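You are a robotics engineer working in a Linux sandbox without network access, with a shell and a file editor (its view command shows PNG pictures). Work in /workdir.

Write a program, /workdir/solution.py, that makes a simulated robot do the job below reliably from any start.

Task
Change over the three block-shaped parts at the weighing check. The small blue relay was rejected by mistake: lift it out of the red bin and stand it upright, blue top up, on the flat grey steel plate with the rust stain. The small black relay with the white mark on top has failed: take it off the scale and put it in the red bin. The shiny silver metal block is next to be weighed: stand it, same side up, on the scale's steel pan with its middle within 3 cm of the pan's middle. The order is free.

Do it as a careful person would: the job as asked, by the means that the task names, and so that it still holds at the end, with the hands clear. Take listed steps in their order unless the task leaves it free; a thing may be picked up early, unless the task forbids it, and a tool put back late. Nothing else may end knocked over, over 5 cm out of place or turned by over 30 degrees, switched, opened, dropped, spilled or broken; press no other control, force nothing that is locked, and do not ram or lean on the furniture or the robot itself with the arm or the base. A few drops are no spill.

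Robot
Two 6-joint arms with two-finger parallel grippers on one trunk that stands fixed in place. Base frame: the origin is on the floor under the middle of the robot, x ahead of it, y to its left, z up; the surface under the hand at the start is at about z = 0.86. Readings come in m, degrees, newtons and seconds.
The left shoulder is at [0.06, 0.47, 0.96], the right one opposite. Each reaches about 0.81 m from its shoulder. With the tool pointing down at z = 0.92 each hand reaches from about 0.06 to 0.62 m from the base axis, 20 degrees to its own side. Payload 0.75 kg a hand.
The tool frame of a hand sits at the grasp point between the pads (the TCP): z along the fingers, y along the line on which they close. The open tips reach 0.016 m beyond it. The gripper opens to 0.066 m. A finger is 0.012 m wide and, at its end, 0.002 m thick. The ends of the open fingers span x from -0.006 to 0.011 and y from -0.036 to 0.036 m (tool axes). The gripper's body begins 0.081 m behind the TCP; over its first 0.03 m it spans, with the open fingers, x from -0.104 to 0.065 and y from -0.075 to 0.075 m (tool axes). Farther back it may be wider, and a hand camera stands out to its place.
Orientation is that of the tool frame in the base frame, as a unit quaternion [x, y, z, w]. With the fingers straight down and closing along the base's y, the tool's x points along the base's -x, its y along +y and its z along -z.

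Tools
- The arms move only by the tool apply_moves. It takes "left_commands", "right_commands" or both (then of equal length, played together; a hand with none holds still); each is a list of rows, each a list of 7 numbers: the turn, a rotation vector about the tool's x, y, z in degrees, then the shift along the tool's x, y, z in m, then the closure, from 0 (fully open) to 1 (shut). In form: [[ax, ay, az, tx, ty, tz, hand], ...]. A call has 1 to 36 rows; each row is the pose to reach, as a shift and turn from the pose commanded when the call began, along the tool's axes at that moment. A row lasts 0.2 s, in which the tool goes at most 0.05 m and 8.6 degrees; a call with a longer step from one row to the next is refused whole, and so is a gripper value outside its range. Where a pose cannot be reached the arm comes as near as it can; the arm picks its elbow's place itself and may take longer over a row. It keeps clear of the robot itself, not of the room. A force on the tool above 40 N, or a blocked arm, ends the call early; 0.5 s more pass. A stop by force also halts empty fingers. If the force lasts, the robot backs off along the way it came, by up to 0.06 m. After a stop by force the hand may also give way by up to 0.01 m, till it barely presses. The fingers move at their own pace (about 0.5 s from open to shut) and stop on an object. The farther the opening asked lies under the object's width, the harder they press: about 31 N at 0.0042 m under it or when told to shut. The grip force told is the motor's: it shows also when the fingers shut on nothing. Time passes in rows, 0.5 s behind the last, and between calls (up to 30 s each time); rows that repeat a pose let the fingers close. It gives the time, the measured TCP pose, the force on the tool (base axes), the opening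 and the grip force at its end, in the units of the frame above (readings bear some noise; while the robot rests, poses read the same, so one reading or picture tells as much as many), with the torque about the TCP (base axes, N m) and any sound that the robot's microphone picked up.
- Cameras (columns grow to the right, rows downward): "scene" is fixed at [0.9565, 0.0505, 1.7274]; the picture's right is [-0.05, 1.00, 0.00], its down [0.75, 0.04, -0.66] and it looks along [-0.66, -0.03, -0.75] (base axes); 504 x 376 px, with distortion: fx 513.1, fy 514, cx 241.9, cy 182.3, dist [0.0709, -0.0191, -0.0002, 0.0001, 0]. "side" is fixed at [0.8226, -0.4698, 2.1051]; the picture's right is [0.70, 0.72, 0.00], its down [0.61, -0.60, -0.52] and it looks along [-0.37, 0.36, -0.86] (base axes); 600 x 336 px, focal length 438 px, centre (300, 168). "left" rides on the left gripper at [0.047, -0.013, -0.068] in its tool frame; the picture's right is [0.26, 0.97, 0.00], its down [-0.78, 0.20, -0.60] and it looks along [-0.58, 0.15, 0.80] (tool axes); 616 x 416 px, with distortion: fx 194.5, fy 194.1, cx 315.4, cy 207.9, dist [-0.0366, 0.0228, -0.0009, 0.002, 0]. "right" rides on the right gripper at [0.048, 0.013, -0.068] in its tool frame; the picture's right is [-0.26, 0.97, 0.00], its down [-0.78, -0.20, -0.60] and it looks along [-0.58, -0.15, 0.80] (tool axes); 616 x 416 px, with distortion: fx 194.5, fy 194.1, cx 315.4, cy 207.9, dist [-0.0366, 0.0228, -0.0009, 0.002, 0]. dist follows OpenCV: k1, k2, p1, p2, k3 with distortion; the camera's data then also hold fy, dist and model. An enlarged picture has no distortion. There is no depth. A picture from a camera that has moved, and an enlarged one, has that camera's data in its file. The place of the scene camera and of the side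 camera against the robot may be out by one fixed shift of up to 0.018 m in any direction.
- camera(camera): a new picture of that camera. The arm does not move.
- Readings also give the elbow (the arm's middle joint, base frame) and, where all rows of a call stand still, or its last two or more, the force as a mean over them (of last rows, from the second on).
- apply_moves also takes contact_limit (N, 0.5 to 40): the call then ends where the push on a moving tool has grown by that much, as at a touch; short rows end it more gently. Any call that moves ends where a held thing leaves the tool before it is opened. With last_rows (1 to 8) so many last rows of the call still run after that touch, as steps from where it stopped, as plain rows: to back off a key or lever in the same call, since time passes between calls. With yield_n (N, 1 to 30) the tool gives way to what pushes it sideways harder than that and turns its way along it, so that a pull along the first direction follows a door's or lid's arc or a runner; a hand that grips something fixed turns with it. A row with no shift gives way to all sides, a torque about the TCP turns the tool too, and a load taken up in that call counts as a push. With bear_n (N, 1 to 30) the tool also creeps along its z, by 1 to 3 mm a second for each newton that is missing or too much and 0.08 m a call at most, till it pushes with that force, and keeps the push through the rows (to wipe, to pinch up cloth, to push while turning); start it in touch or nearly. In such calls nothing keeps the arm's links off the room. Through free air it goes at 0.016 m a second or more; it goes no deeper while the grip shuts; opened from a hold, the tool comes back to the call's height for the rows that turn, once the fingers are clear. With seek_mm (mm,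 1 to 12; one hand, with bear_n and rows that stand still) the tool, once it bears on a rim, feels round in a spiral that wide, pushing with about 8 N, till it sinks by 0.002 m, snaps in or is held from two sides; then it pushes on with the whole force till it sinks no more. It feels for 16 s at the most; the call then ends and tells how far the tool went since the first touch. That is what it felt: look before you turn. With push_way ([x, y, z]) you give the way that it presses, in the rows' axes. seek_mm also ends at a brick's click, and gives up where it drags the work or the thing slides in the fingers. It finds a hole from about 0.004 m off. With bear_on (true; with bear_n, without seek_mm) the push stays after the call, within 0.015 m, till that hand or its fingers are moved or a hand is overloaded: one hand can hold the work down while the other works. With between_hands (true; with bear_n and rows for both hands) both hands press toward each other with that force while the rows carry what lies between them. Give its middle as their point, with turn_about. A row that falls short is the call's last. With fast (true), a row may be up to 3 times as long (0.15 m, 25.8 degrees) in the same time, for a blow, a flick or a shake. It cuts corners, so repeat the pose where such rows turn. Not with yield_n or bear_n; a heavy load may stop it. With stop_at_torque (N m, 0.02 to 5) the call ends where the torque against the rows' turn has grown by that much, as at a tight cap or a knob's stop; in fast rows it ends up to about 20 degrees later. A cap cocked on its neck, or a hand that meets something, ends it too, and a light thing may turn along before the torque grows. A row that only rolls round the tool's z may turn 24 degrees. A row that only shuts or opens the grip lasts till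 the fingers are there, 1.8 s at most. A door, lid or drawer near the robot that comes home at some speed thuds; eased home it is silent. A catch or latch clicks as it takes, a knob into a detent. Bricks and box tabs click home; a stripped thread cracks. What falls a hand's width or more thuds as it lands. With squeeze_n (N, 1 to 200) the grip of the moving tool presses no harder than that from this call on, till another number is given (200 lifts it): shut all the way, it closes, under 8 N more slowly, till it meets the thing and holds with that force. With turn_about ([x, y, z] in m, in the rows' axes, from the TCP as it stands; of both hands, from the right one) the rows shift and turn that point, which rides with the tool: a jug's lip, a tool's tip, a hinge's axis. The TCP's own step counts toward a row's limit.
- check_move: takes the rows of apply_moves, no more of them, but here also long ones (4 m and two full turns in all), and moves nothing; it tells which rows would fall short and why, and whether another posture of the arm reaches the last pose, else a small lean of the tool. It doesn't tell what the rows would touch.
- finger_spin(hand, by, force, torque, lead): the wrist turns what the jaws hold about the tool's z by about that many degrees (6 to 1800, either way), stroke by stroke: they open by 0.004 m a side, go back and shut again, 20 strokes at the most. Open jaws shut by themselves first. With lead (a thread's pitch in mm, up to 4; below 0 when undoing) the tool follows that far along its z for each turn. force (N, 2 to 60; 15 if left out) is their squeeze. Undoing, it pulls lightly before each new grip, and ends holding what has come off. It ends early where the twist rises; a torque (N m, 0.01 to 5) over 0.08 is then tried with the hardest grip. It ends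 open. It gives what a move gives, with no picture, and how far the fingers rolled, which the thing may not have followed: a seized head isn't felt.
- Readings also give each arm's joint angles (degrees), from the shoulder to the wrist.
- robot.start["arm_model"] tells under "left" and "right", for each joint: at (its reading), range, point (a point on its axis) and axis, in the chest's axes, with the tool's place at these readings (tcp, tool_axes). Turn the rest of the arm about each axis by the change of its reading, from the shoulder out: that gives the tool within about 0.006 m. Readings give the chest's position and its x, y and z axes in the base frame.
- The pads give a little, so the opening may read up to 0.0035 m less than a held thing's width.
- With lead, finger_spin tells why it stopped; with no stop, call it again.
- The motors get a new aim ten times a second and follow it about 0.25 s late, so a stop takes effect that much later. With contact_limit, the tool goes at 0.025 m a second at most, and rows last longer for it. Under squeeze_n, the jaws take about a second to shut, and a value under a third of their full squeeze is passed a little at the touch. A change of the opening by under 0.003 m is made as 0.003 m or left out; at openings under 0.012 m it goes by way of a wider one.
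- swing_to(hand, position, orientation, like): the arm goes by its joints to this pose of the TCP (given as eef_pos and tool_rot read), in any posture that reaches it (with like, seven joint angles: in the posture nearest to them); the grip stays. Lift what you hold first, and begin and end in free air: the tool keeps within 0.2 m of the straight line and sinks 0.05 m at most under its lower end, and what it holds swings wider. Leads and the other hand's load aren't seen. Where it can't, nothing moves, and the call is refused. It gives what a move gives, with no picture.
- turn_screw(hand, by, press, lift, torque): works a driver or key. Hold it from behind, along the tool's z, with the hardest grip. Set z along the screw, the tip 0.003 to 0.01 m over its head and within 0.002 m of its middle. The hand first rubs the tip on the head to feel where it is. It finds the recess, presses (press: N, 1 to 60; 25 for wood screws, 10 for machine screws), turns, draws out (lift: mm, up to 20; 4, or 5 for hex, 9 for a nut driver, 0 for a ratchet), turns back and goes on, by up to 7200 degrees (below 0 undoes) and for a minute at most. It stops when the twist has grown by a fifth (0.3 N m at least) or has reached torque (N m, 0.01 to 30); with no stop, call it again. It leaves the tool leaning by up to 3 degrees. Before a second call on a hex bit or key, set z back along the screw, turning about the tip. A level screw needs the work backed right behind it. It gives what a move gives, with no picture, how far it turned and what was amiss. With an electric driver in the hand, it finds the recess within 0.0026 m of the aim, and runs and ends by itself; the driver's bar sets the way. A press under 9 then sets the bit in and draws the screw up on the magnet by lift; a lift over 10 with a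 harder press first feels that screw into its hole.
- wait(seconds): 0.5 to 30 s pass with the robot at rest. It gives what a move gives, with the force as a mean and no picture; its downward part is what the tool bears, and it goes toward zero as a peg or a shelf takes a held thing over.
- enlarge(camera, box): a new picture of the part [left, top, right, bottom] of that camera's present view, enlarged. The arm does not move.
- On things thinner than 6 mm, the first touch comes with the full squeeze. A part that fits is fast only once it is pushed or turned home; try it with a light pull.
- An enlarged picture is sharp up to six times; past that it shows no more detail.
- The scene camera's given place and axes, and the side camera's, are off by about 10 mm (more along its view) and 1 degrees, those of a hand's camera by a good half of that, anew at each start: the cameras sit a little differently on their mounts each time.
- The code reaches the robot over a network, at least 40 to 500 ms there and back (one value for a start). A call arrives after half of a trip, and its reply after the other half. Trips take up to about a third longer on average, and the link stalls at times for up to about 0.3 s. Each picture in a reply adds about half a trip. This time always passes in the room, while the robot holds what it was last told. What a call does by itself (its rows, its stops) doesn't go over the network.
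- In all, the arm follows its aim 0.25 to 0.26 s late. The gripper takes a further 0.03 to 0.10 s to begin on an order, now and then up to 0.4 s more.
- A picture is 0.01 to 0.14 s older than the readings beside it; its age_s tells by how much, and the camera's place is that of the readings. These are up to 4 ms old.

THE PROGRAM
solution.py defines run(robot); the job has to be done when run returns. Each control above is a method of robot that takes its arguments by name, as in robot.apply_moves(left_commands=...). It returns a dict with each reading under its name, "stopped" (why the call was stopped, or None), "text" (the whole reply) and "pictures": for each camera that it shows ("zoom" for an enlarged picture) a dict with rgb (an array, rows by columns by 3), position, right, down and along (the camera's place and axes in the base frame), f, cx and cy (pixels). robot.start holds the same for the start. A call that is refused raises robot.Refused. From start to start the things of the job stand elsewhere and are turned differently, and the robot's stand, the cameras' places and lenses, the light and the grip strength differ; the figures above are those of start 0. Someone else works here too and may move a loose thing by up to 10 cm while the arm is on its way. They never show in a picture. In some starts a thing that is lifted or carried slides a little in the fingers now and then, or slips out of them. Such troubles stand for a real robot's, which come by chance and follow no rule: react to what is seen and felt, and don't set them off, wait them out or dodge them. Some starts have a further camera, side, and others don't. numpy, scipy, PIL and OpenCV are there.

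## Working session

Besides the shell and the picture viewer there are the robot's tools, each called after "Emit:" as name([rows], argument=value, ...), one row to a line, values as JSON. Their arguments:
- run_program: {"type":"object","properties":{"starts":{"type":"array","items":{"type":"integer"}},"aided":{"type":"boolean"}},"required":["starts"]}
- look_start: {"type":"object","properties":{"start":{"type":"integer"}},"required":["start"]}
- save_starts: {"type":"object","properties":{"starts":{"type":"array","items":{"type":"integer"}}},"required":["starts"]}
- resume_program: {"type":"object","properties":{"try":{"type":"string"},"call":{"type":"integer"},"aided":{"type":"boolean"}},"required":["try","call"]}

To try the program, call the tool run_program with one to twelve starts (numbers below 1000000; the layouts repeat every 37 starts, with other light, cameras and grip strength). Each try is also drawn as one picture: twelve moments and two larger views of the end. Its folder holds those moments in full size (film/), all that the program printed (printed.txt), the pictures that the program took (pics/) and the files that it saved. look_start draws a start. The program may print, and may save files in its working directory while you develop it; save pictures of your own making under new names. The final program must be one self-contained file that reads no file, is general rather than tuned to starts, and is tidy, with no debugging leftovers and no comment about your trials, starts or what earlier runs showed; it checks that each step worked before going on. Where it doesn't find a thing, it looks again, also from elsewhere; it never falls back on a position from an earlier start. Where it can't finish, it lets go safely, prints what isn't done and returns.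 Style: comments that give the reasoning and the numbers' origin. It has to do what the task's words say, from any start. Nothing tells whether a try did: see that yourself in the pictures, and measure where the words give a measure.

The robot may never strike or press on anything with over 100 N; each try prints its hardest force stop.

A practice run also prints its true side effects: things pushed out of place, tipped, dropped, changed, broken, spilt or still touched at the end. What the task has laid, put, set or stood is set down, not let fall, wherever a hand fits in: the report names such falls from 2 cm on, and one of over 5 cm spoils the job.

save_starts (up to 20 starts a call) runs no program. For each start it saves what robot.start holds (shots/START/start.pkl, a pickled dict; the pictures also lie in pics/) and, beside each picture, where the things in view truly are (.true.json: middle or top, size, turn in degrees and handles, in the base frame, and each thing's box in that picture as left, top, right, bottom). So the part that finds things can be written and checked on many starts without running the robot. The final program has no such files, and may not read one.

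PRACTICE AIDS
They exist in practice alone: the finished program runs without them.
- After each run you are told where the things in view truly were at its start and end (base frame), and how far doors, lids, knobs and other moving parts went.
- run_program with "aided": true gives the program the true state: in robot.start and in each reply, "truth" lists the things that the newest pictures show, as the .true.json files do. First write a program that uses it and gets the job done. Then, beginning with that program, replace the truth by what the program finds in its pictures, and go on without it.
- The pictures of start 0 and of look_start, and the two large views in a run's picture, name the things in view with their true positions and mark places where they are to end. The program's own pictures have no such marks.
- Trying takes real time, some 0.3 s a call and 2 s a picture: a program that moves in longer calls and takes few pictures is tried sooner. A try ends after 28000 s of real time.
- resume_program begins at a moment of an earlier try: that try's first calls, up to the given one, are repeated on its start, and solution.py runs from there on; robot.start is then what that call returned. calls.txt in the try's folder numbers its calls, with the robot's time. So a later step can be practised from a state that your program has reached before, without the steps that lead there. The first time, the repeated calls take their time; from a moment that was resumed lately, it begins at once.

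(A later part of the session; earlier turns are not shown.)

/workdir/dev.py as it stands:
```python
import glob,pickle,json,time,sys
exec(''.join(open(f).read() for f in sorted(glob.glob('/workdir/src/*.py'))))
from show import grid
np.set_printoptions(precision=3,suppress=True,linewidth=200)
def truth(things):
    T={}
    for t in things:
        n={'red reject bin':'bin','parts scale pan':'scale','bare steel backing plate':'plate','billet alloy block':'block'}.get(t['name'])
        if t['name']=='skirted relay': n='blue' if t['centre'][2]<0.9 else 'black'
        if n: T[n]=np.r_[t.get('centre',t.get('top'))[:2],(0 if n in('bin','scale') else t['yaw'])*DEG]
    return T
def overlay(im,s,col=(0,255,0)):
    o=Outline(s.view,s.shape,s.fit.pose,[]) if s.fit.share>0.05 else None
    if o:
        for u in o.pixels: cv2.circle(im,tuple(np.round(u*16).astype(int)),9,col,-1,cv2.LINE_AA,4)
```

```bash
cd /workdir; cat src/e_arm.py src/f_job.py
```

```text
# ------------------------------------------------------------------------------------ moving

class Mishap(Exception):
    """A step did not work out.  The job goes on from whatever the state then is."""


class Arm:
    """One arm, steered by where its tool truly is.

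    Friction leaves the tool up to 15 mm short of its command.  So each call is aimed beyond its
    target by the lag that the last one left, and a pose is settled in a few such calls.
    """

    def __init__(self, robot, world, side):
        self.robot, self.world, self.side, self.link = robot, world, side, world.links[side]
        self.command = self.reading = tool_reading(robot.start, side)
        self.opening = robot.start[side + "_width"]
        self.closure = float(np.clip(1 - self.opening / FULL_OPENING, 0, 1))
        self.part = self.grip = None        # what it holds, and the tool's pose in that part's frame
        self.mount_known = False

    @property
    def tool(self):
        return self.world.true_tool(self.side, self.reading)

    def _play(self, aims, **options):
        """Runs through these commanded poses; tells why it was stopped, if it was."""
        steps = [offset(self.command, aim) for aim in aims]
        rows = [[*(step[3:] / DEG).tolist(), *step[:3].tolist(), self.closure] for step in steps]
        reply = self.robot.apply_moves(**{self.side + "_commands": rows}, **options)
        before, self.reading = self.reading, tool_reading(reply, self.side)
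        self.opening = reply[self.side + "_width"]
        self.command = self.reading if reply["stopped"] else aims[-1]
        way = offset(before, self.reading)
        self.world.arm_moved(self.side, np.linalg.norm(way[:3]) + 0.15 * np.linalg.norm(way[3:]))
        return reply["stopped"]

    def _aims(self, tools):
        """The commands for these true poses, with the lag added and no step too long for a row."""
        lag = self.command[:3, 3] - self.reading[:3, 3]
        twist = Rotation.from_matrix(self.command[:3, :3] @ self.reading[:3, :3].T).as_rotvec()
        # More lag than friction explains means that something is in the way: don't push harder.
        lag *= min(1, 0.03 / (np.linalg.norm(lag) + 1e-9))
        twist *= min(1, 6 * DEG / (np.linalg.norm(twist) + 1e-9))
        aims = [self.command]
        for tool in tools:
            reading = self.world.reading_for(self.side, tool)
            aim = frame(reading[:3, 3] + lag, twist) @ frame(-reading[:3, 3]) @ reading
            last, step = aims[-1], offset(aims[-1], aim)
            count = int(max(np.linalg.norm(step[:3]) / 0.045, np.linalg.norm(step[3:]) / (8 * DEG))) + 1
            aims += [last @ frame(step[:3] * k / count, step[3:] * k / count) for k in range(1, count + 1)]
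        return aims[1:]

    def has_lost_part(self):
        return self.part is not None and self.opening < grip_width(self.part.shape, self.grip) - 0.008

    def _check_load(self):
        if self.has_lost_part():
            raise Mishap(f"the {self.part.name} has slipped out")

    def follow(self, tools, stride):
        """Goes through the poses, taking the lag anew after every stride of them."""
        for first in range(0, len(tools), stride):
            stopped = self._play(self._aims(tools[first:first + stride]))
            self._check_load()
            if stopped:
                raise Mishap(f"the {self.side} arm was stopped: {stopped}")

    def settle(self, tool, tolerance):
        """Corrects until the TCP, and the hand 0.08 m behind it, are that near the pose.

        Up and down it allows twice as much: turning the shoulder back costs the most lag.
        """
        tool = within_reach(self.link, tool)
        for _ in range(6):
            shift, turn = (tool - self.tool)[:3, 3] * (1, 1, 0.5), offset(self.tool, tool)[3:]
            if max(np.linalg.norm(shift), 0.08 * np.linalg.norm(turn)) < tolerance:
                break
            self.follow([tool], 1)

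    def go(self, tool, tolerance, step=0.02, stride=10):
        self.follow(line(self.link, self.tool, tool, step), stride)
        self.settle(tool, tolerance)

    def creep(self, tool, tolerance):
        """A careful move among things: 0.05 m a second, corrected every 30 mm."""
        self.go(tool, tolerance, 0.01, 3)

    def rise(self, height):
        """Straight up to a height; nothing on the bench overhangs, so that is always free."""
        if self.tool[2, 3] < height - 0.005:
            self.follow(line(self.link, self.tool, lifted(self.tool, height - self.tool[2, 3]), 0.015), 3)

    def travel(self, tool):
        """Over the top of everything to above the pose."""
        self.rise(TRAVEL)
        above = lifted(tool, max(TRAVEL - tool[2, 3], 0))
        self.go(above, 0.008, 0.02 if self.part else 0.035)

    def set_fingers(self, opening):
        self.closure = float(1 - opening / FULL_OPENING)
        self._play([self.command] * 2)

    def touch_down(self, tool):
        """Lowers the held part until it bears on something; the pose is where that should happen.

        The force reading is mostly friction, so the robot's own light push does the feeling.  In
        15 rows it creeps farther than friction can hold back: no headway then means contact.
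        """
        self.creep(lifted(tool, 0.012), 0.003)
        self.dbg=[]
        for _ in range(4):
            before, down = self.tool[2, 3], -self.reading[2, :3]
            stopped = self._play([self.command] * 15, bear_n=4, push_way=down.tolist())
            self.command = self.reading
            self.dbg.append((0,before-self.tool[2,3]))
            gap = self.tool[2, 3] - tool[2, 3]
            if stopped or before - self.tool[2, 3] < 0.001 or gap < -0.012:
                break
        self._check_load()
        if abs(gap) > 0.012:
            raise Mishap(f"the {self.part.name} found no footing at the expected height")

    def look(self):
        """A view from the hand's camera, with fingers and load masked out."""
        if not self.mount_known and not self.part:
            # This part of the picture holds both open fingertips.
            zoom = self.robot.enlarge(camera=self.side, box=[200, 100, 430, 255])["pictures"]["zoom"]
            self.mount_known = self.world.find_mount(self.side, zoom, self.opening)
        picture = self.robot.camera(camera=self.side)["pictures"][self.side]
        view = self.world.hand_view(self.side, picture, self.opening)
        if self.part:
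            grip = self.world.find_in_hand(view, self.part.shape, self.grip)
            self.grip = self.grip if grip is None else grip
            self.world.mask_out(view, into(self.grip, self.part.shape.faces))
        return view


# ----------------------------------------------------------------------------------- the job

class Job:
    """Works toward the goal one step at a time, each chosen from what is known by then."""

    STEPS = 60            # an undisturbed job takes about a dozen
    HOVER = 0.065         # over the grip pose: the fingertips then clear the part by 25 mm
    # Where the hands look from, one round after another: x, y left, y right and turn.
    LOOKOUTS = ((0.31, 0.20, -0.15, 0), (0.42, 0.12, -0.24, 0), (0.27, 0.34, -0.02, 0),
                (0.40, 0.32, -0.08, -50 * DEG), (0.30, 0.06, -0.32, 50 * DEG))

    def __init__(self, robot):
        self.robot, self.world = robot, World(robot.start)
        self.planner = Planner(self.world)
        self.arms = {side: Arm(robot, self.world, side) for side in SIDES}
        self.placed = set()       # parts that were set down by hand and seen standing afterwards
        self.lost = set()         # things that were known once, and are best sought near there
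        self.misses = {thing: 0 for thing in self.world.things}

    # Looking.

    def look(self, arm):
        """Takes a picture by hand, and lets the large things in it correct the arm's pose."""
        view = arm.look()
        for thing in self.world.fixtures:
            if thing.known:
                self.world.refresh(thing, view)
        return view

    def overview(self, round_):
        """Views from all cameras, with the hands 0.27 m over the bench and out of the way."""
        world = self.world
        x, y_left, y_right, turn = self.LOOKOUTS[round_]
        for arm in self.arms.values():
            arm.rise(TRAVEL)
        # The hand that has to make room goes first.
        moves = zip(self.arms.values(), (y_left, y_right))
        for arm, y in sorted(moves, key=lambda move: (move[0].tool[1, 3] - move[1]) * move[0].link.shoulder[1]):
            arm.travel(tool_poses([x, y, BENCH + 0.27, 0, 0, turn])[0])
        fixed = [View(name, self.robot.camera(camera=name)["pictures"][name]) for name in world.fixed_cameras]
        # Bin and scale come first: they show each camera where it is.
        for view in fixed:
            for thing in (world.bin, world.scale):
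                if thing.known:
                    world.refresh(thing, view)
                else:
                    world.locate(thing, [view], *WHOLE_BENCH)
        return [self.look(arm) for arm in self.arms.values()] + fixed

    def find(self, things):
        """Seeks these things; each miss makes the next search wider and from elsewhere."""
        world = self.world
        views = self.overview(max(self.misses[thing] for thing in things))
        for thing in things:
            if not thing.known:
                near = thing in self.lost and self.misses[thing] < 2
                area = (world.place(thing), 0.2) if near else WHOLE_BENCH
                fallen = thing in world.parts and (thing in self.lost or self.misses[thing] > 0)
                world.locate(thing, views, *area, fallen)
            self.misses[thing] = 0 if thing.known else self.misses[thing] + 1

    def lose(self, part):
        part.known = False
        self.placed.discard(part)
        self.lost.add(part)

    def confirm(self):
        """Looks at the finished work once more with all cameras; tells whether it still holds."""
        views = self.overview(0)
        for part in list(self.placed):
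            sightings = [self.world.check(view, part) for view in views]
            self.dbg=[round(s.evidence,2) for s in sightings]
            if sum(sighting.evidence for sighting in sightings) < 0:
                self.lose(part)
                return False
        return True

    # Handling.

    def park(self, arm):
        """Takes the hand up and out to its own side, clear of the other arm's work."""
        x, y, _ = arm.link.shoulder
        rest = tool_poses([x + 0.24, 0.9 * y, BENCH + 0.29, 0, 0, 0])[0]
        if np.linalg.norm(arm.tool[:3, 3] - rest[:3, 3]) > 0.05:
            arm.travel(rest)

    def take(self, part, side, grip):
        """Grips the part, after a look from just above it and another with the fingers round it."""
        arm, world = self.arms[side], self.world
        planned, width = world.pose(part), grip_width(part.shape, grip)
        for other in self.arms.values():
            if other is not arm:
                self.park(other)
        arm.travel(planned @ grip)
        arm.set_fingers(opening_for(width))
        for height, tolerance in ((self.HOVER, 0.004), (0.0, 0.0025)):
            arm.creep(lifted(planned @ grip, height), tolerance)
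            if not world.refresh(part, self.look(arm)):
                self.lose(part)
                raise Mishap(f"the {part.name} is not where it was")
            planned = self.track(part, planned)
            arm.settle(lifted(planned @ grip, height), tolerance)
        self.placed.discard(part)
        error = offset(planned @ grip, arm.tool)
        arm.set_fingers(0.0)
        # The pads give by up to 3.5 mm.
        if abs(arm.opening + 0.001 - width) > 0.005:
            arm.set_fingers(opening_for(width))
            self.lose(part)
            raise Mishap(f"the fingers missed the {part.name}")
        # Closing pads centre the part and square it up; the rest of the error stays.
        arm.part, arm.grip = part, grip @ frame((error[0], 0, error[2]), (0, error[4], 0))
        part.known = False

    def track(self, part, planned):
        """The part's new pose, turned as near as can be to the planned one, if that is close."""
        change = self.world.place(part) - place_of(planned)
        change[2] = wrap(change[2], part.shape.period)
        if np.hypot(*change[:2]) > 0.015 or abs(change[2]) > 15 * DEG:
            raise Mishap(f"the {part.name} is not as planned for")
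        return standing(place_of(planned) + change, part.base)

    def deliver(self, arm):
        """Carries the held part to its goal or a stopover, sets it down and sees that it stands."""
        part, world = arm.part, self.world
        destination = self.planner.release(arm.side, part, arm.grip)
        if destination is None:
            raise Mishap(f"there is no place for the {part.name}")
        hover = lifted(destination.pose @ arm.grip, 0.035)
        way = self.planner.crossing(arm.side, part, arm.grip, arm.tool, hover)
        arm.rise(way[0][2, 3])
        arm.settle(way[0], 0.004)
        arm.follow(way[1:], 6)
        arm.settle(way[-1], 0.004)
        arm.creep(hover, 0.004)
        before = np.array([world.place(thing) for thing in world.fixtures])
        self.look(arm)
        if np.abs([world.place(thing) for thing in world.fixtures] - before)[:, :2].max() > 0.008:
            raise Mishap(f"the place for the {part.name} is not as planned for")
        arm.touch_down(destination.pose @ arm.grip)
        expected = place_of(arm.tool @ np.linalg.inv(destination.pose @ arm.grip) @ destination.stand)
        width, arm.part = grip_width(part.shape, arm.grip), None
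        world.put(part, destination.shape, destination.stand[2, 3], expected)
        arm.set_fingers(opening_for(width))
        arm.rise(arm.tool[2, 3] + self.HOVER)
        # A toppled relay seen end-on looks upright, but 15 mm or more out of place.
        if not world.refresh(part, self.look(arm)) or np.hypot(*(world.place(part) - expected)[:2]) > 0.009:
            self.lose(part)
            raise Mishap(f"the {part.name} is not standing where it was set down")
        self.placed.add(part)

    # The course of the job.

    def holder(self, part):
        world = self.world
        return {world.blue: world.plate, world.black: world.bin, world.block: world.scale}[part]

    def done(self, part):
        world, holder = self.world, self.holder(part)
        if not (part in self.placed and holder.known):
            return False
        middle = world.pose(part)[:3, 3]
        if part is world.black:
            return part.base == BIN_FLOOR and world.within(holder, middle, 0.01)
        if part is world.blue:
            return part.shape.upright and part.base == PLATE_TOP and world.within(holder, middle, 0.018)
        # 30 mm are allowed; 10 of them are kept for errors of measuring.
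        off_middle = np.linalg.norm(middle[:2] - world.place(holder)[:2])
        return part.shape.upright and part.base == PAN_TOP and off_middle < 0.02

    def step(self):
        """Does the next thing that is due; tells whether there is nothing more to do."""
        world = self.world
        for arm in self.arms.values():
            if arm.has_lost_part():
                world.put(arm.part, arm.part.shape, BENCH, place_of(arm.tool))
                self.lose(arm.part)
                arm.part = None
                arm.rise(TRAVEL)
                arm.set_fingers(FULL_OPENING)
            if arm.part:
                self.deliver(arm)
                return False
        missing = [t for t in world.things if not t.known and self.misses[t] < len(self.LOOKOUTS)]
        if missing:
            self.find(missing)
            return False
        # Without bin and scale, neither the arms' errors nor the obstacles are known.
        for part in world.parts if world.bin.known and world.scale.known else []:
            if part.known and self.holder(part).known and not self.done(part):
                choice = self.planner.pick(part)
                if choice:
                    self.take(part, *choice)
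                    return False
        return self.confirm()

    def work(self):
        for _ in range(self.STEPS):
            try:
                if self.step():
                    break
            except Mishap as mishap:
                print(f"{mishap}; trying again")
        for part in self.world.parts:
            if not self.done(part):
                print(f"Not done: the {part.name} is not in its place.")


def run(robot):
    Job(robot).work()
```

```bash
cd /workdir; cat build.py hooks.py t7.py ov.py mv.py
```

```text
import glob,sys,re
s=''.join(open(f).read() for f in sorted(glob.glob('/workdir/src/*.py')))
if len(sys.argv)>1 and sys.argv[1]=='final':
    s=''.join(l for l in s.splitlines(True) if 'self.dbg' not in l)
else:
    s+=open('/workdir/hooks.py').read()
    for f in sys.argv[1:]: s+=open(f).read()
compile(s,'solution.py','exec');open('/workdir/solution.py','w').write(s);print(len(s.splitlines()),'lines')


# ---- dev hooks (not part of the final program)
import pickle, time
np.set_printoptions(precision=1,suppress=True,linewidth=200)
LOG=[];OUT=open('trace.txt','w');CALL=[0];TRUTH={}
def tr(*a): print('%3d'%CALL[0],*a,file=OUT,flush=True)
class Spy:
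    def __init__(s,r): s.r=r;s.start=r.start;s.t=0
    def __getattr__(s,n):
        f=getattr(s.r,n)
        def g(**k):
            r=f(**k);CALL[0]+=1;s.last=r
            if r.get('stopped'): tr('STOPPED',r['stopped'],'|',r['text'][:300].replace('\n',' '))
            if 'sound' in r['text'].lower() or 'heard' in r['text'].lower(): tr('SOUND',[l for l in r['text'].split('\n') if 'sound' in l.lower() or 'heard' in l.lower()])
            LOG.append((CALL[0],n,k,{a:b for a,b in r.items() if a!='pictures'},{a:{c:(cv2.imencode('.png',d)[1] if c=='rgb' else d) for c,d in b.items()} for a,b in (r.get('pictures') or {}).items()}))
            return r
        return g
def hook(cls,name,after=None,before=None):
    f=getattr(cls,name)
    def g(s,*a,**k):
        if before: before(s,*a,**k)
        r=f(s,*a,**k)
        if after: after(s,r,*a,**k)
        return r
    setattr(cls,name,g)
def pl(W,th): p=W.place(th);return '(%.0f,%.0f,%.0f) z%.0f%s'%(p[0]*1000,p[1]*1000,wrap(p[2])/DEG,th.base*1000,'' if th.shape.upright else ' LYING')
OVER=[]
def draw(view,shape,pose,col):
    if not hasattr(view,'im'): view.im=(view.rgb*255).astype('uint8');view.call=CALL[0];OVER.append([CALL[0],view.im])
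    try:
        for u in Outline(view,shape,pose,[]).pixels: cv2.circle(view.im,tuple(np.round(u*16).astype(int)),11,col,-1,cv2.LINE_AA,4)
    except Exception: pass
hook(World,'accept',lambda W,r,th,s,afresh:(draw(s.view,s.shape,s.fit.pose,(0,255,0)),afresh and tr('  afresh',th.name,s.view.camera,'%.2f'%s.score,pl(W,th))))
LAST={}
hook(World,'check',lambda W,s,v,th:(LAST.__setitem__(th,s),s.good or draw(v,s.shape,s.fit.pose,(255,0,255))))
def _rf(W,r,th,v):
    s=LAST[th]
    if th in W.parts or (not r and s.weight>0.8): tr('  refresh',th.name,v.camera,r,'m%.2f c%.2f s%.2f'%(s.fit.match,s.colour,s.fit.share),pl(W,th))
hook(World,'refresh',_rf)
hook(World,'locate',lambda W,r,th,*a,**k:tr(' locate',th.name,r,pl(W,th),[(float(e),tuple((p*100).astype(int).tolist())) for e,p in sorted(W.dbg,key=lambda a:-a[0])]))
hook(World,'find_mount',lambda W,r,side,*a:tr(' mount',side,r,W.state[W.slots[side]][:3]*1000))
def _ih(W,r,v,shape,grip):
    draw(v,shape,W.dbg.pose,(0,255,255));e=offset(grip,np.linalg.inv(W.dbg.pose)@W._tool_in_camera(v.camera,W.state))
    tr('  in hand m%.2f s%.2f'%(W.dbg.match,W.dbg.share),e[:3]*1000,e[3:]/DEG)
hook(World,'find_in_hand',_ih)
hook(Job,'take',None,lambda J,p,side,g:tr('TAKE',p.name,side,pl(J.world,p),'w%.0f tilt%.0f h%.0f yaw%.0f cost%.1f'%(grip_width(p.shape,g)*1000,np.arcsin(g[2,0])/DEG,g[2,3]*1000,attitude(J.world.links[side],J.world.pose(p)@g)[5]/DEG,J.planner.dbg)))
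hook(Planner,'release',lambda P,d,side,p,g:tr('DELIVER',p.name,side,d and ((d.stand[:3,3]*1000).round(),round(attitude(P.world.links[side],d.pose@g)[5]/DEG),round(d.rest,1))))
hook(Job,'find',None,lambda J,w:tr('FIND',[t.name for t in w]))
hook(Job,'confirm',lambda J,r:tr('CONFIRM',r,getattr(J,'dbg',None)))
def _st(A,r,tool,tol):
    e=offset(A.tool,within_reach(A.link,tool));n=CALL[0]-A.c0
    if n>3 or (tol<0.0045 and np.linalg.norm(e[:3])>0.0045): tr('   settle n%d'%n,A.tool[:3,:3]@e[:3]*1000,e[3:]/DEG,'lag',(A.command-A.reading)[:3,3]*1000)
hook(Arm,'settle',_st,lambda A,*a:setattr(A,'c0',CALL[0]))
hook(Arm,'set_fingers',lambda A,r,o:o==0 and tr('  fingers %.0f -> %.1f'%(o*1000,A.opening*1000),A.robot.last.get(A.side+'_grasp_force')))
hook(Arm,'touch_down',lambda A,r,t:tr('  touch',[round(float(b)*1000,1) for a,b in A.dbg],'dz %.1f'%((A.tool[2,3]-t[2,3])*1000),'Fz',[l[3].get(A.side+'_wrist_force',[0]*3)[2] for l in LOG[-len(A.dbg)-1:]]))
_init=Mishap.__init__
Mishap.__init__=lambda s,m:(tr('MISHAP',m),_init(s,m))[1]
def run(robot):
    t0=time.process_time();J=Job(Spy(robot))
    try: J.work()
    finally:
        W=J.world;tr('END cpu %.0f'%(time.process_time()-t0),'sim',[l[3]['time_s'] for l in LOG if 'time_s' in l[3]][-1],*[t.name[:5]+pl(W,t) for t in W.things])
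        tr('offsets',*[W.state[W.slots[s,'joints']]/DEG for s in SIDES])
        pickle.dump((robot.start,LOG,[(c,cv2.imencode('.jpg',i,[1,92])[1]) for c,i in OVER]),open('log.pkl','wb'))
from dev import *
from t8 import err
for st in map(int,sys.argv[1:]):
    S=pickle.load(open(f'shots/{st}/start.pkl','rb'))
    T=truth(sum([json.load(open(f'shots/{st}/pics/000_{c}.true.json'))['things'] for c in S['pictures']],[]))
    W=World(S);t0=time.time();out=[]
    for h in SIDES: out.append('m%d'%W.find_mount(h,S['pictures'][h],0.066))
    fixed=[View(c,S['pictures'][c]) for c in ('scene','side') if c in S['pictures']];hands=[W.hand_view(h,S['pictures'][h],0.066) for h in SIDES]
    for n in ('bin','scale'): W.locate(getattr(W,n),fixed[:1],(0.43,0),0.58,getattr(W,n).shapes[:1])
    for v in fixed[1:]+hands:
        for th in (W.bin,W.scale):
            if not th.known: continue
            s=W.check(v,th);out.append('%.1f'%s.score)
            if s.good: W.accept(th,s,False)
    for n in ('plate','blue','black','block'):
        th=getattr(W,n);ok=W.locate(th,fixed[:1]+hands,(0.43,0),0.58,th.shapes[:1])
        d=sorted(W.dbg,key=lambda a:-a[0]);oth=[a for a,p in d if np.linalg.norm(p-T[n][:2])>0.02]
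        out.append('| %s %s %s/%s'%(n[:3],err(W,n,T) if ok else 'NONE',d[0][0] if d else '-',oth[0] if oth else '-'))
    print(st,err(W,'bin',T),err(W,'scale',T),' '.join(out),'%.0fs'%(time.time()-t0),flush=True)
import sys,pickle,cv2,numpy as np,glob
from show import grid
# ov.py RUN call call ... [c = crop round the fingers]
run=glob.glob(f'runs/{sys.argv[1]}*')[0];S,LOG,OV=pickle.load(open(run+'/log.pkl','rb'))
crop='c' in sys.argv;calls=[int(a) for a in sys.argv[2:] if a.isdigit()];ims=[];lab=[]
for c in calls:
    got=[cv2.imdecode(j,1) for k,j in OV if k==c] or [cv2.imdecode(p['rgb'],1) for l in LOG if l[0]==c for p in l[4].values()]
    for im in got:
        if crop and im.shape[1]==616: im=cv2.resize(im[10:270,170:470],None,fx=1.4,fy=1.4,interpolation=cv2.INTER_CUBIC)
        ims.append(im);lab.append(c)
grid(ims,'v/a.png',min(len(ims),4 if crop else 3),1 if crop or len(ims)<3 else 0.85,lab)
from dev import *
run=glob.glob(f'runs/{sys.argv[1]}*')[0];S,LOG,OV=pickle.load(open(run+'/log.pkl','rb'))
a,b=int(sys.argv[2]),int(sys.argv[3]);np.set_printoptions(precision=1)
last={s:tool_reading(S,s) for s in SIDES}
for c,n,k,r,p in LOG:
    if n!='apply_moves': continue
    s='left' if 'left_commands' in k else 'right';row=np.array(k[s+'_commands'][-1]);t=tool_reading(r,s)
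    if a<=c<=b: print(c,s[0],len(k[s+'_commands']),'cmd',last[s][:3,:3]@row[3:6]*1000,'got',(t-last[s])[:3,3]*1000,'at',t[:3,3]*1000,'F',np.array(r[s+'_wrist_force']),'w%.1f'%(r[s+'_width']*1000),'t%.1f'%r['time_s'],[x for x in k if 'comm' not in x])
    last[s]=t
```

```bash
cd /workdir; cat dev.py t8.py show.py; sed -i 's/,getattr(W,n).shapes\[:1\])/)/; s/,th.shapes\[:1\])/)/' t7.py; python3 build.py; (OMP_NUM_THREADS=1 python3 t7.py 0 1 2 3 4 5 6 7 8 9 > /tmp/a.txt 2>&1 &  OMP_NUM_THREADS=1 python3 t7.py 10 11 12 13 14 15 16 17 18 19 > /tmp/b.txt 2>&1; wait); cat /tmp/a.txt /tmp/b.txt
```

```text
import glob,pickle,json,time,sys
exec(''.join(open(f).read() for f in sorted(glob.glob('/workdir/src/*.py'))))
from show import grid
np.set_printoptions(precision=3,suppress=True,linewidth=200)
def truth(things):
    T={}
    for t in things:
        n={'red reject bin':'bin','parts scale pan':'scale','bare steel backing plate':'plate','billet alloy block':'block'}.get(t['name'])
        if t['name']=='skirted relay': n='blue' if t['centre'][2]<0.9 else 'black'
        if n: T[n]=np.r_[t.get('centre',t.get('top'))[:2],(0 if n in('bin','scale') else t['yaw'])*DEG]
    return T
def overlay(im,s,col=(0,255,0)):
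    o=Outline(s.view,s.shape,s.fit.pose,[]) if s.fit.share>0.05 else None
    if o:
        for u in o.pixels: cv2.circle(im,tuple(np.round(u*16).astype(int)),9,col,-1,cv2.LINE_AA,4)
from dev import *
def T4(T):
    m={'bin':'red reject bin','scale':'parts scale pan','plate':'bare steel backing plate','blue':'blue','black':'black','block':'billet alloy block'}
    return {n:np.r_[T[k].get('centre',T[k].get('top'))[:2],(0 if n in('bin','scale') else T[k]['yaw'])*DEG] for n,k in m.items()}
def err(W,n,T,p=None):
    th=getattr(W,n);e=(W.place(th) if p is None else p)-T[n]
    return '%3.0f,%3.0f/%3.0f'%(e[0]*1000,e[1]*1000,wrap(e[2],th.shape.period)/DEG)
reg=pickle.load(open('reg.pkl','rb'))
if __name__=='__main__':
  ims=[]
  for st in map(int,sys.argv[1:]):
    T,log,S=pickle.load(open(f'runs/004_start{st}/log.pkl','rb'));T=T4(T)
    W=World(S);v=View('scene',S['pictures']['scene'])
    for n in('bin','scale'):
        th=getattr(W,n);s=W.search(v,th,(0.43,0),0.58,th.shapes);W.accept(th,s,True);print(st,n,'%.2f'%s.score,err(W,n,T))
    for l in log:
        if 'dist' not in l['pic']: print(l['side'],W.find_mount(l['side'],l['pic'],l['w']),W.state[W.slots[l['side']]]*1000)
    R={r['i']:r for r in reg[st]};last={}
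    for i,l in enumerate(log):
        if 'dist' not in l['pic']: continue
        h=l['side'];W.arm_moved(h,np.linalg.norm(l['p']-last.get(h,l['p'])));last[h]=l['p']
        t0=time.time();v=W.hand_view(h,l['pic'],l['w']);im=l['pic']['rgb'].copy();im[v.masked>0]//=2;out=[]
        e0=(W.camera_pose(v)[:3,3]-R[i]['C'])*1000
        for n in(('bin','scale') if h=='left' else ('scale','bin')):
            th=getattr(W,n);s=W.check(v,th);overlay(im,s,(0,255,0) if s.good else (255,0,255))
            if s.good: W.accept(th,s,False)
            out.append('%s m%.2f c%.2f s%.2f%s'%(n[:3],s.fit.match,s.colour,s.fit.share,' ' if s.good else '!'))
        C=W.camera_pose(v)
        print(i,h[0],' | '.join(out),e0.round(0),((C[:3,3]-R[i]['C'])*1000).round(0),(Rotation.from_matrix(C[:3,:3]@R[i]['R'].T).as_rotvec()/DEG).round(1),'%.1fs'%(time.time()-t0));ims.append(im)
    print(err(W,'bin',T),err(W,'scale',T),W.state[:24][[0,1,2,3,4,5]])
  pickle.dump(ims,open('v/ims.pkl','wb'))
  grid([ims[k] for k in (0,2,6,10,12,15,17,20,22)],'v/a.png',3,0.8)
import cv2,numpy as np,pickle
def grid(ims,out,cols=3,s=1,labels=None):
    ims=[cv2.resize(np.ascontiguousarray(i[:,:,::-1]),None,fx=s,fy=s,interpolation=cv2.INTER_AREA if s<1 else cv2.INTER_CUBIC) for i in ims]
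    if labels:
        for i,l in zip(ims,labels): cv2.putText(i,str(l),(5,16),0,0.5,(0,255,255),1,cv2.LINE_AA)
    H=max(i.shape[0] for i in ims);W=max(i.shape[1] for i in ims)
    ims=[cv2.copyMakeBorder(i,0,H-i.shape[0],0,W-i.shape[1],0) for i in ims]
    while len(ims)%cols: ims.append(ims[0]*0)
    cv2.imwrite(out,np.vstack([np.hstack(ims[k:k+cols]) for k in range(0,len(ims),cols)]))
1566 lines
0  -1, -0/  0  -2, -0/  0 m1 m1 0.9 0.9 0.9 0.6 0.8 0.8 | pla  -2,  2/  0 0.92/- | blu  -2,  2/ -1 0.27/- | bla  -2,  0/ -0 0.38/- | blo  -2, -0/ -2 0.23/-0.12 6s
1  -0,  4/  0   2,  4/  1 m1 m1 0.9 0.9 1.0 0.4 0.9 0.9 | pla  -2, -3/  1 0.75/- | blu  -1, -1/ -0 0.19/- | bla   2, -2/  3 0.32/- | blo  -0,  3/ -1 0.21/-0.17 5s
2   2,  3/  0   3,  2/  1 m1 m1 0.8 0.9 0.9 0.7 0.0 0.6 | pla   0,  1/  0 0.57/- | blu   1,  3/  1 0.23/- | bla   4,  2/ -1 0.25/-0.03 | blo   2,  1/  0 0.1/- 5s
3   6, -2/ -0   2, -4/ -0 m1 m1 0.8 0.9 0.7 0.0 0.9 0.9 | pla   6, -2/ -0 0.84/- | blu   2, -5/  4 0.08/- | bla   1, -5/  2 0.24/- | blo   5, -2/  1 0.11/-0.07 5s
4  -1,  4/  0   3,  3/  1 m1 m1 0.9 0.9 0.9 0.8 0.0 0.4 | pla  -1,  1/ -0 0.33/- | blu   2,  3/  2 0.11/- | bla   3,  1/ -2 0.24/0.14 | blo  -2,  0/  3 0.2/-0.06 5s
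5  11,  0/  0  13, -1/  1 m1 m1 0.8 0.7 1.0 0.6 0.0 0.4 | pla   8, -4/  0 0.57/- | blu   9, -2/  1 0.21/- | bla  12, -4/  1 0.23/0.12 | blo   9, -1/ -0 0.05/-0.07 5s
6   4,  4/  0   2,  3/  0 m1 m1 0.6 0.9 0.9 0.4 0.8 0.7 | pla   9,  4/ -1 0.79/- | blu   8,  4/  1 0.23/- | bla   5,  4/  4 0.2/0.17 | blo   3,  4/ -1 0.23/-0.16 6s
7 -15,-10/  0 -12, -9/  1 m1 m1 0.7 0.9 0.9 0.5 0.0 0.6 | pla  -3, -9/ -0 0.53/- | blu  -4, -7/ -2 0.1/- | bla -13,-17/  1 0.18/0.18 | blo -13, -9/ -4 0.11/-0.05 5s
8   2,  1/  0  -0,  0/ -0 m1 m1 0.8 0.9 1.0 0.8 0.0 0.6 | pla   0, -3/  1 0.45/0.02 | blu   1, -3/  1 0.26/0.19 | bla  -0, -4/  0 0.35/0.25 | blo   1,  2/ -2 0.17/- 6s
9   3, -6/ -0   2, -6/  0 m1 m1 0.8 0.9 1.0 0.5 0.0 0.4 | pla   5, -9/  0 0.78/- | blu   5, -7/ -3 0.27/- | bla   6, -6/ -4 0.23/- | blo   4, -4/ -2 0.16/0.03 5s
10   3, -1/ -0  -1, -2/ -0 m1 m1 0.9 0.9 0.9 0.3 0.0 0.6 | pla   2, -4/  0 0.69/- | blu   1, -5/  1 0.27/- | bla   2, -6/ -2 0.39/-0.25 | blo   1,  1/ -0 0.08/- 5s
11   1, -3/ -0  -1, -4/ -0 m1 m1 0.6 0.8 0.9 0.7 0.8 0.8 | pla   3, -3/ -2 0.4/- | blu   1, -3/ -1 0.16/- | bla  -1, -4/  0 0.37/- | blo   1, -3/  0 0.12/-0.02 5s
12   2,  5/ -0   1,  5/  0 m1 m1 0.8 0.8 1.0 0.5 0.0 0.7 | pla   5,  2/ -1 0.72/- | blu   5,  4/ -4 0.24/-0.18 | bla   3,  3/  1 0.2/0.13 | blo   3,  4/  0 0.13/-0.11 5s
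13  13,  6/ -0  10,  6/ -0 m1 m1 0.9 0.9 1.0 0.8 0.0 0.6 | pla  14, 12/ -0 0.67/- | blu  13, 12/  1 0.24/- | bla  11,  6/  1 0.28/0.2 | blo  12,  8/ -5 0.12/-0.05 5s
14   2, -5/  0   3, -6/  0 m1 m1 0.8 0.8 0.9 0.6 0.0 0.5 | pla   3, -9/ -1 0.41/- | blu   3, -7/ -0 0.18/0.11 | bla NONE -0.06/-0.07 | blo   2, -5/ -6 0.06/- 5s
15   1,  7/  0   1,  5/  0 m1 m1 0.9 0.9 0.9 0.5 0.0 0.5 | pla   8, -1/ -0 0.43/- | blu  -7,  3/  0 0.12/0.12 | bla   3, -0/  3 0.26/0.2 | blo  -1,  6/ -1 0.16/-0.12 5s
16  -5, -5/  0  -5, -6/  0 m1 m1 0.8 0.9 0.9 0.5 0.0 0.6 | pla  -5, -3/  0 0.5/- | blu  -5, -3/ -1 0.22/- | bla  -4, -5/  0 0.21/- | blo  -5, -4/ -4 0.09/-0.03 5s
17   1, -2/  0  -0, -2/  0 m1 m1 0.9 0.9 0.9 0.8 0.0 0.6 | pla   1, -3/ -0 0.66/- | blu   1, -3/  0 0.26/- | bla   1, -3/ -3 0.36/-0.33 | blo   0, -2/ -1 0.14/- 5s
18   3, -5/ -0   1, -4/  0 m1 m1 0.7 0.9 0.9 0.8 0.0 0.4 | pla   9, -9/ -0 0.71/- | blu   7, -7/ -1 0.18/- | bla   2, -5/  1 0.09/-0.14 | blo   2, -4/ -5 0.12/- 5s
19  -1, -0/  0  -1, -1/  0 m1 m1 0.9 0.7 1.0 0.5 0.0 0.6 | pla  -6,  2/  1 0.53/- | blu  -3,  1/  0 0.22/- | bla  -1, -2/ -1 0.15/-0.19 | blo  -2, -1/ -6 0.14/-0.13 5s
```

Emit:
run_program(starts=[3,11,12,19], aided=true)

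```text
start 3: the program ran to its end; ended at 232 s after 161 calls; force stops 0; side effects: none; picture: runs/009_start3/film.png
truly, at the start (base frame, m): skirted relay middle [0.45, 0.05, 0.887], turned -90.0 degrees; bare steel backing plate middle [0.302, 0.173, 0.865], turned 86.0 degrees; skirted relay middle [0.373, -0.246, 0.933], turned -49.0 degrees; red reject bin middle [0.49, 0.05, 0.922], turned -90.0 degrees; billet alloy block middle [0.33, -0.029, 0.883], turned -164.0 degrees; parts scale pan top [0.445, -0.26, 0.91], turned -180.0 degrees; wire brush middle [0.3, 0.55, 0.88], turned -90.0 degrees; degreaser spray bottle trigger middle [0.535, 0.657, 1.085], turned to -0.0 degrees (shut 0.0, open 20.0); scale power key middle [0.265, -0.32, 0.894], slid to -0.0 (shut 0.0, open 0.002); degreaser spray bottle middle [0.535, 0.62, 0.995], turned -90.0 degrees; parts scale middle [0.41, -0.26, 0.885], turned -180.0 degrees; scale tare key middle [0.265, -0.37, 0.894], slid to -0.0 (shut 0.0, open 0.002); sponge middle [0.535, 0.46, 0.876]
truly, at the end (base frame, m): skirted relay middle [0.303, 0.173, 0.893], turned 179.0 degrees; bare steel backing plate middle [0.302, 0.173, 0.865], turned 86.0 degrees; skirted relay middle [0.46, 0.046, 0.887], turned -180.0 degrees; red reject bin middle [0.49, 0.05, 0.922], turned -90.0 degrees; billet alloy block middle [0.446, -0.257, 0.933], turned -179.0 degrees; parts scale pan top [0.445, -0.26, 0.91], turned 180.0 degrees; parts scale middle [0.41, -0.26, 0.885], turned 180.0 degrees; scale power key middle [0.265, -0.32, 0.894], slid to -0.0 (shut 0.0, open 0.002); scale tare key middle [0.265, -0.37, 0.894], slid to -0.0 (shut 0.0, open 0.002); wire brush middle [0.3, 0.55, 0.88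], turned -90.0 degrees; sponge middle [0.535, 0.46, 0.876]
truly, parts that move: degreaser spray bottle trigger turns from 0 (shut) to 20 (open) degrees: -0 at the start, -0 to -0 on the way, -0 at the end; scale power key slides from 0 (shut) to 2 (open) mm: -0 at the start, -0 to -0 on the way, -0 at the end; scale tare key slides from 0 (shut) to 2 (open) mm: -0 at the start, -0 to -0 on the way, -0 at the end
the black relay is not as planned for; trying again

start 11: the program ran to its end; ended at 278 s after 203 calls; force stops 0; side effects: none; picture: runs/009_start11/film.png
truly, at the start (base frame, m): skirted relay middle [0.45, 0.15, 0.887], turned -90.0 degrees; bare steel backing plate middle [0.334, 0.344, 0.865], turned 137.0 degrees; skirted relay middle [0.376, -0.222, 0.933], turned -129.0 degrees; red reject bin middle [0.49, 0.15, 0.922], turned -90.0 degrees; billet alloy block middle [0.322, 0.162, 0.883], turned -136.0 degrees; parts scale pan top [0.445, -0.16, 0.91], turned 180.0 degrees; scale power key middle [0.265, -0.22, 0.894], slid to -0.0 (shut 0.0, open 0.002); parts scale middle [0.41, -0.16, 0.885], turned 180.0 degrees; scale tare key middle [0.265, -0.27, 0.894], slid to -0.0 (shut 0.0, open 0.002)
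truly, at the end (base frame, m): skirted relay middle [0.334, 0.344, 0.893], turned 75.0 degrees; bare steel backing plate middle [0.334, 0.344, 0.865], turned 137.0 degrees; skirted relay middle [0.46, 0.14, 0.887], turned -90.0 degrees; red reject bin middle [0.49, 0.15, 0.922], turned -90.0 degrees; billet alloy block middle [0.447, -0.164, 0.933], turned -178.0 degrees; parts scale pan top [0.445, -0.16, 0.91], turned 180.0 degrees; scale power key middle [0.265, -0.22, 0.894], slid to -0.0 (shut 0.0, open 0.002); parts scale middle [0.41, -0.16, 0.885], turned 180.0 degrees; scale tare key middle [0.265, -0.27, 0.894], slid to -0.0 (shut 0.0, open 0.002)
truly, parts that move: scale power key slides from 0 (shut) to 2 (open) mm: -0 at the start, -0 to -0 on the way, -0 at the end; scale tare key slides from 0 (shut) to 2 (open) mm: -0 at the start, -0 to -0 on the way, -0 at the end; degreaser spray bottle trigger turns from 0 (shut) to 20 (open) degrees: -0 at the start, -0 to -0 on the way, -0 at the end
the silver block is not where it was; trying again

start 12: the program ran to its end; ended at 275 s after 182 calls; force stops 0; side effects: none; picture: runs/009_start12/film.png
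truly, at the start (base frame, m): skirted relay middle [0.5, 0.2, 0.887], turned -90.0 degrees; bare steel backing plate middle [0.343, 0.414, 0.865], turned -24.0 degrees; skirted relay middle [0.368, -0.035, 0.933], turned -81.0 degrees; red reject bin middle [0.54, 0.2, 0.922], turned -90.0 degrees; billet alloy block middle [0.377, 0.274, 0.883], turned 164.0 degrees; parts scale pan top [0.495, -0.11, 0.91], turned -180.0 degrees; scale tare key middle [0.315, -0.22, 0.894], slid to -0.0 (shut 0.0, open 0.002); scale power key middle [0.315, -0.17, 0.894], slid to -0.0 (shut 0.0, open 0.002)
truly, at the end (base frame, m): skirted relay middle [0.345, 0.415, 0.893], turned 90.0 degrees; bare steel backing plate middle [0.343, 0.414, 0.865], turned -24.0 degrees; skirted relay middle [0.514, 0.19, 0.887], turned -91.0 degrees; red reject bin middle [0.54, 0.2, 0.922], turned -90.0 degrees; billet alloy block middle [0.493, -0.109, 0.933], turned 92.0 degrees; parts scale pan top [0.495, -0.11, 0.91], turned -180.0 degrees; scale power key middle [0.315, -0.17, 0.894], slid to -0.0 (shut 0.0, open 0.002); scale tare key middle [0.315, -0.22, 0.894], slid to -0.0 (shut 0.0, open 0.002); parts scale middle [0.46, -0.11, 0.885], turned -180.0 degrees
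truly, parts that move: scale tare key slides from 0 (shut) to 2 (open) mm: -0 at the start, -0 to -0 on the way, -0 at the end; scale power key slides from 0 (shut) to 2 (open) mm: -0 at the start, -0 to -0 on the way, -0 at the end

start 19: the program ran to its end; ended at 234 s after 156 calls; force stops 0; side effects: none; picture: runs/009_start19/film.png
truly, at the start (base frame, m): skirted relay middle [0.45, 0.1, 0.887], turned -90.0 degrees; bare steel backing plate middle [0.363, 0.316, 0.865], turned -151.0 degrees; skirted relay middle [0.391, -0.155, 0.933], turned 17.0 degrees; red reject bin middle [0.49, 0.1, 0.922], turned -90.0 degrees; billet alloy block middle [0.372, -0.013, 0.883], turned 91.0 degrees; parts scale pan top [0.445, -0.21, 0.91], turned -180.0 degrees; scale tare key middle [0.265, -0.32, 0.894], slid to -0.0 (shut 0.0, open 0.002); scale power key middle [0.265, -0.27, 0.894], slid to -0.0 (shut 0.0, open 0.002); parts scale middle [0.41, -0.21, 0.885], turned -180.0 degrees
truly, at the end (base frame, m): skirted relay middle [0.365, 0.314, 0.893], turned 72.0 degrees; bare steel backing plate middle [0.363, 0.316, 0.865], turned -151.0 degrees; skirted relay middle [0.461, 0.086, 0.887], turned -1.0 degrees; red reject bin middle [0.49, 0.1, 0.922], turned -90.0 degrees; billet alloy block middle [0.445, -0.206, 0.933], turned -14.0 degrees; parts scale pan top [0.445, -0.21, 0.91], turned -180.0 degrees; scale power key middle [0.265, -0.27, 0.894], slid to -0.0 (shut 0.0, open 0.002); parts scale middle [0.41, -0.21, 0.885], turned -180.0 degrees; scale tare key middle [0.265, -0.32, 0.894], slid to -0.0 (shut 0.0, open 0.002); wire brush middle [0.3, 0.6, 0.88], turned -90.0 degrees
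truly, parts that move: scale tare key slides from 0 (shut) to 2 (open) mm: -0 at the start, -0 to -0 on the way, -0 at the end; scale power key slides from 0 (shut) to 2 (open) mm: -0 at the start, -0 to -0 on the way, -0 at the end
```

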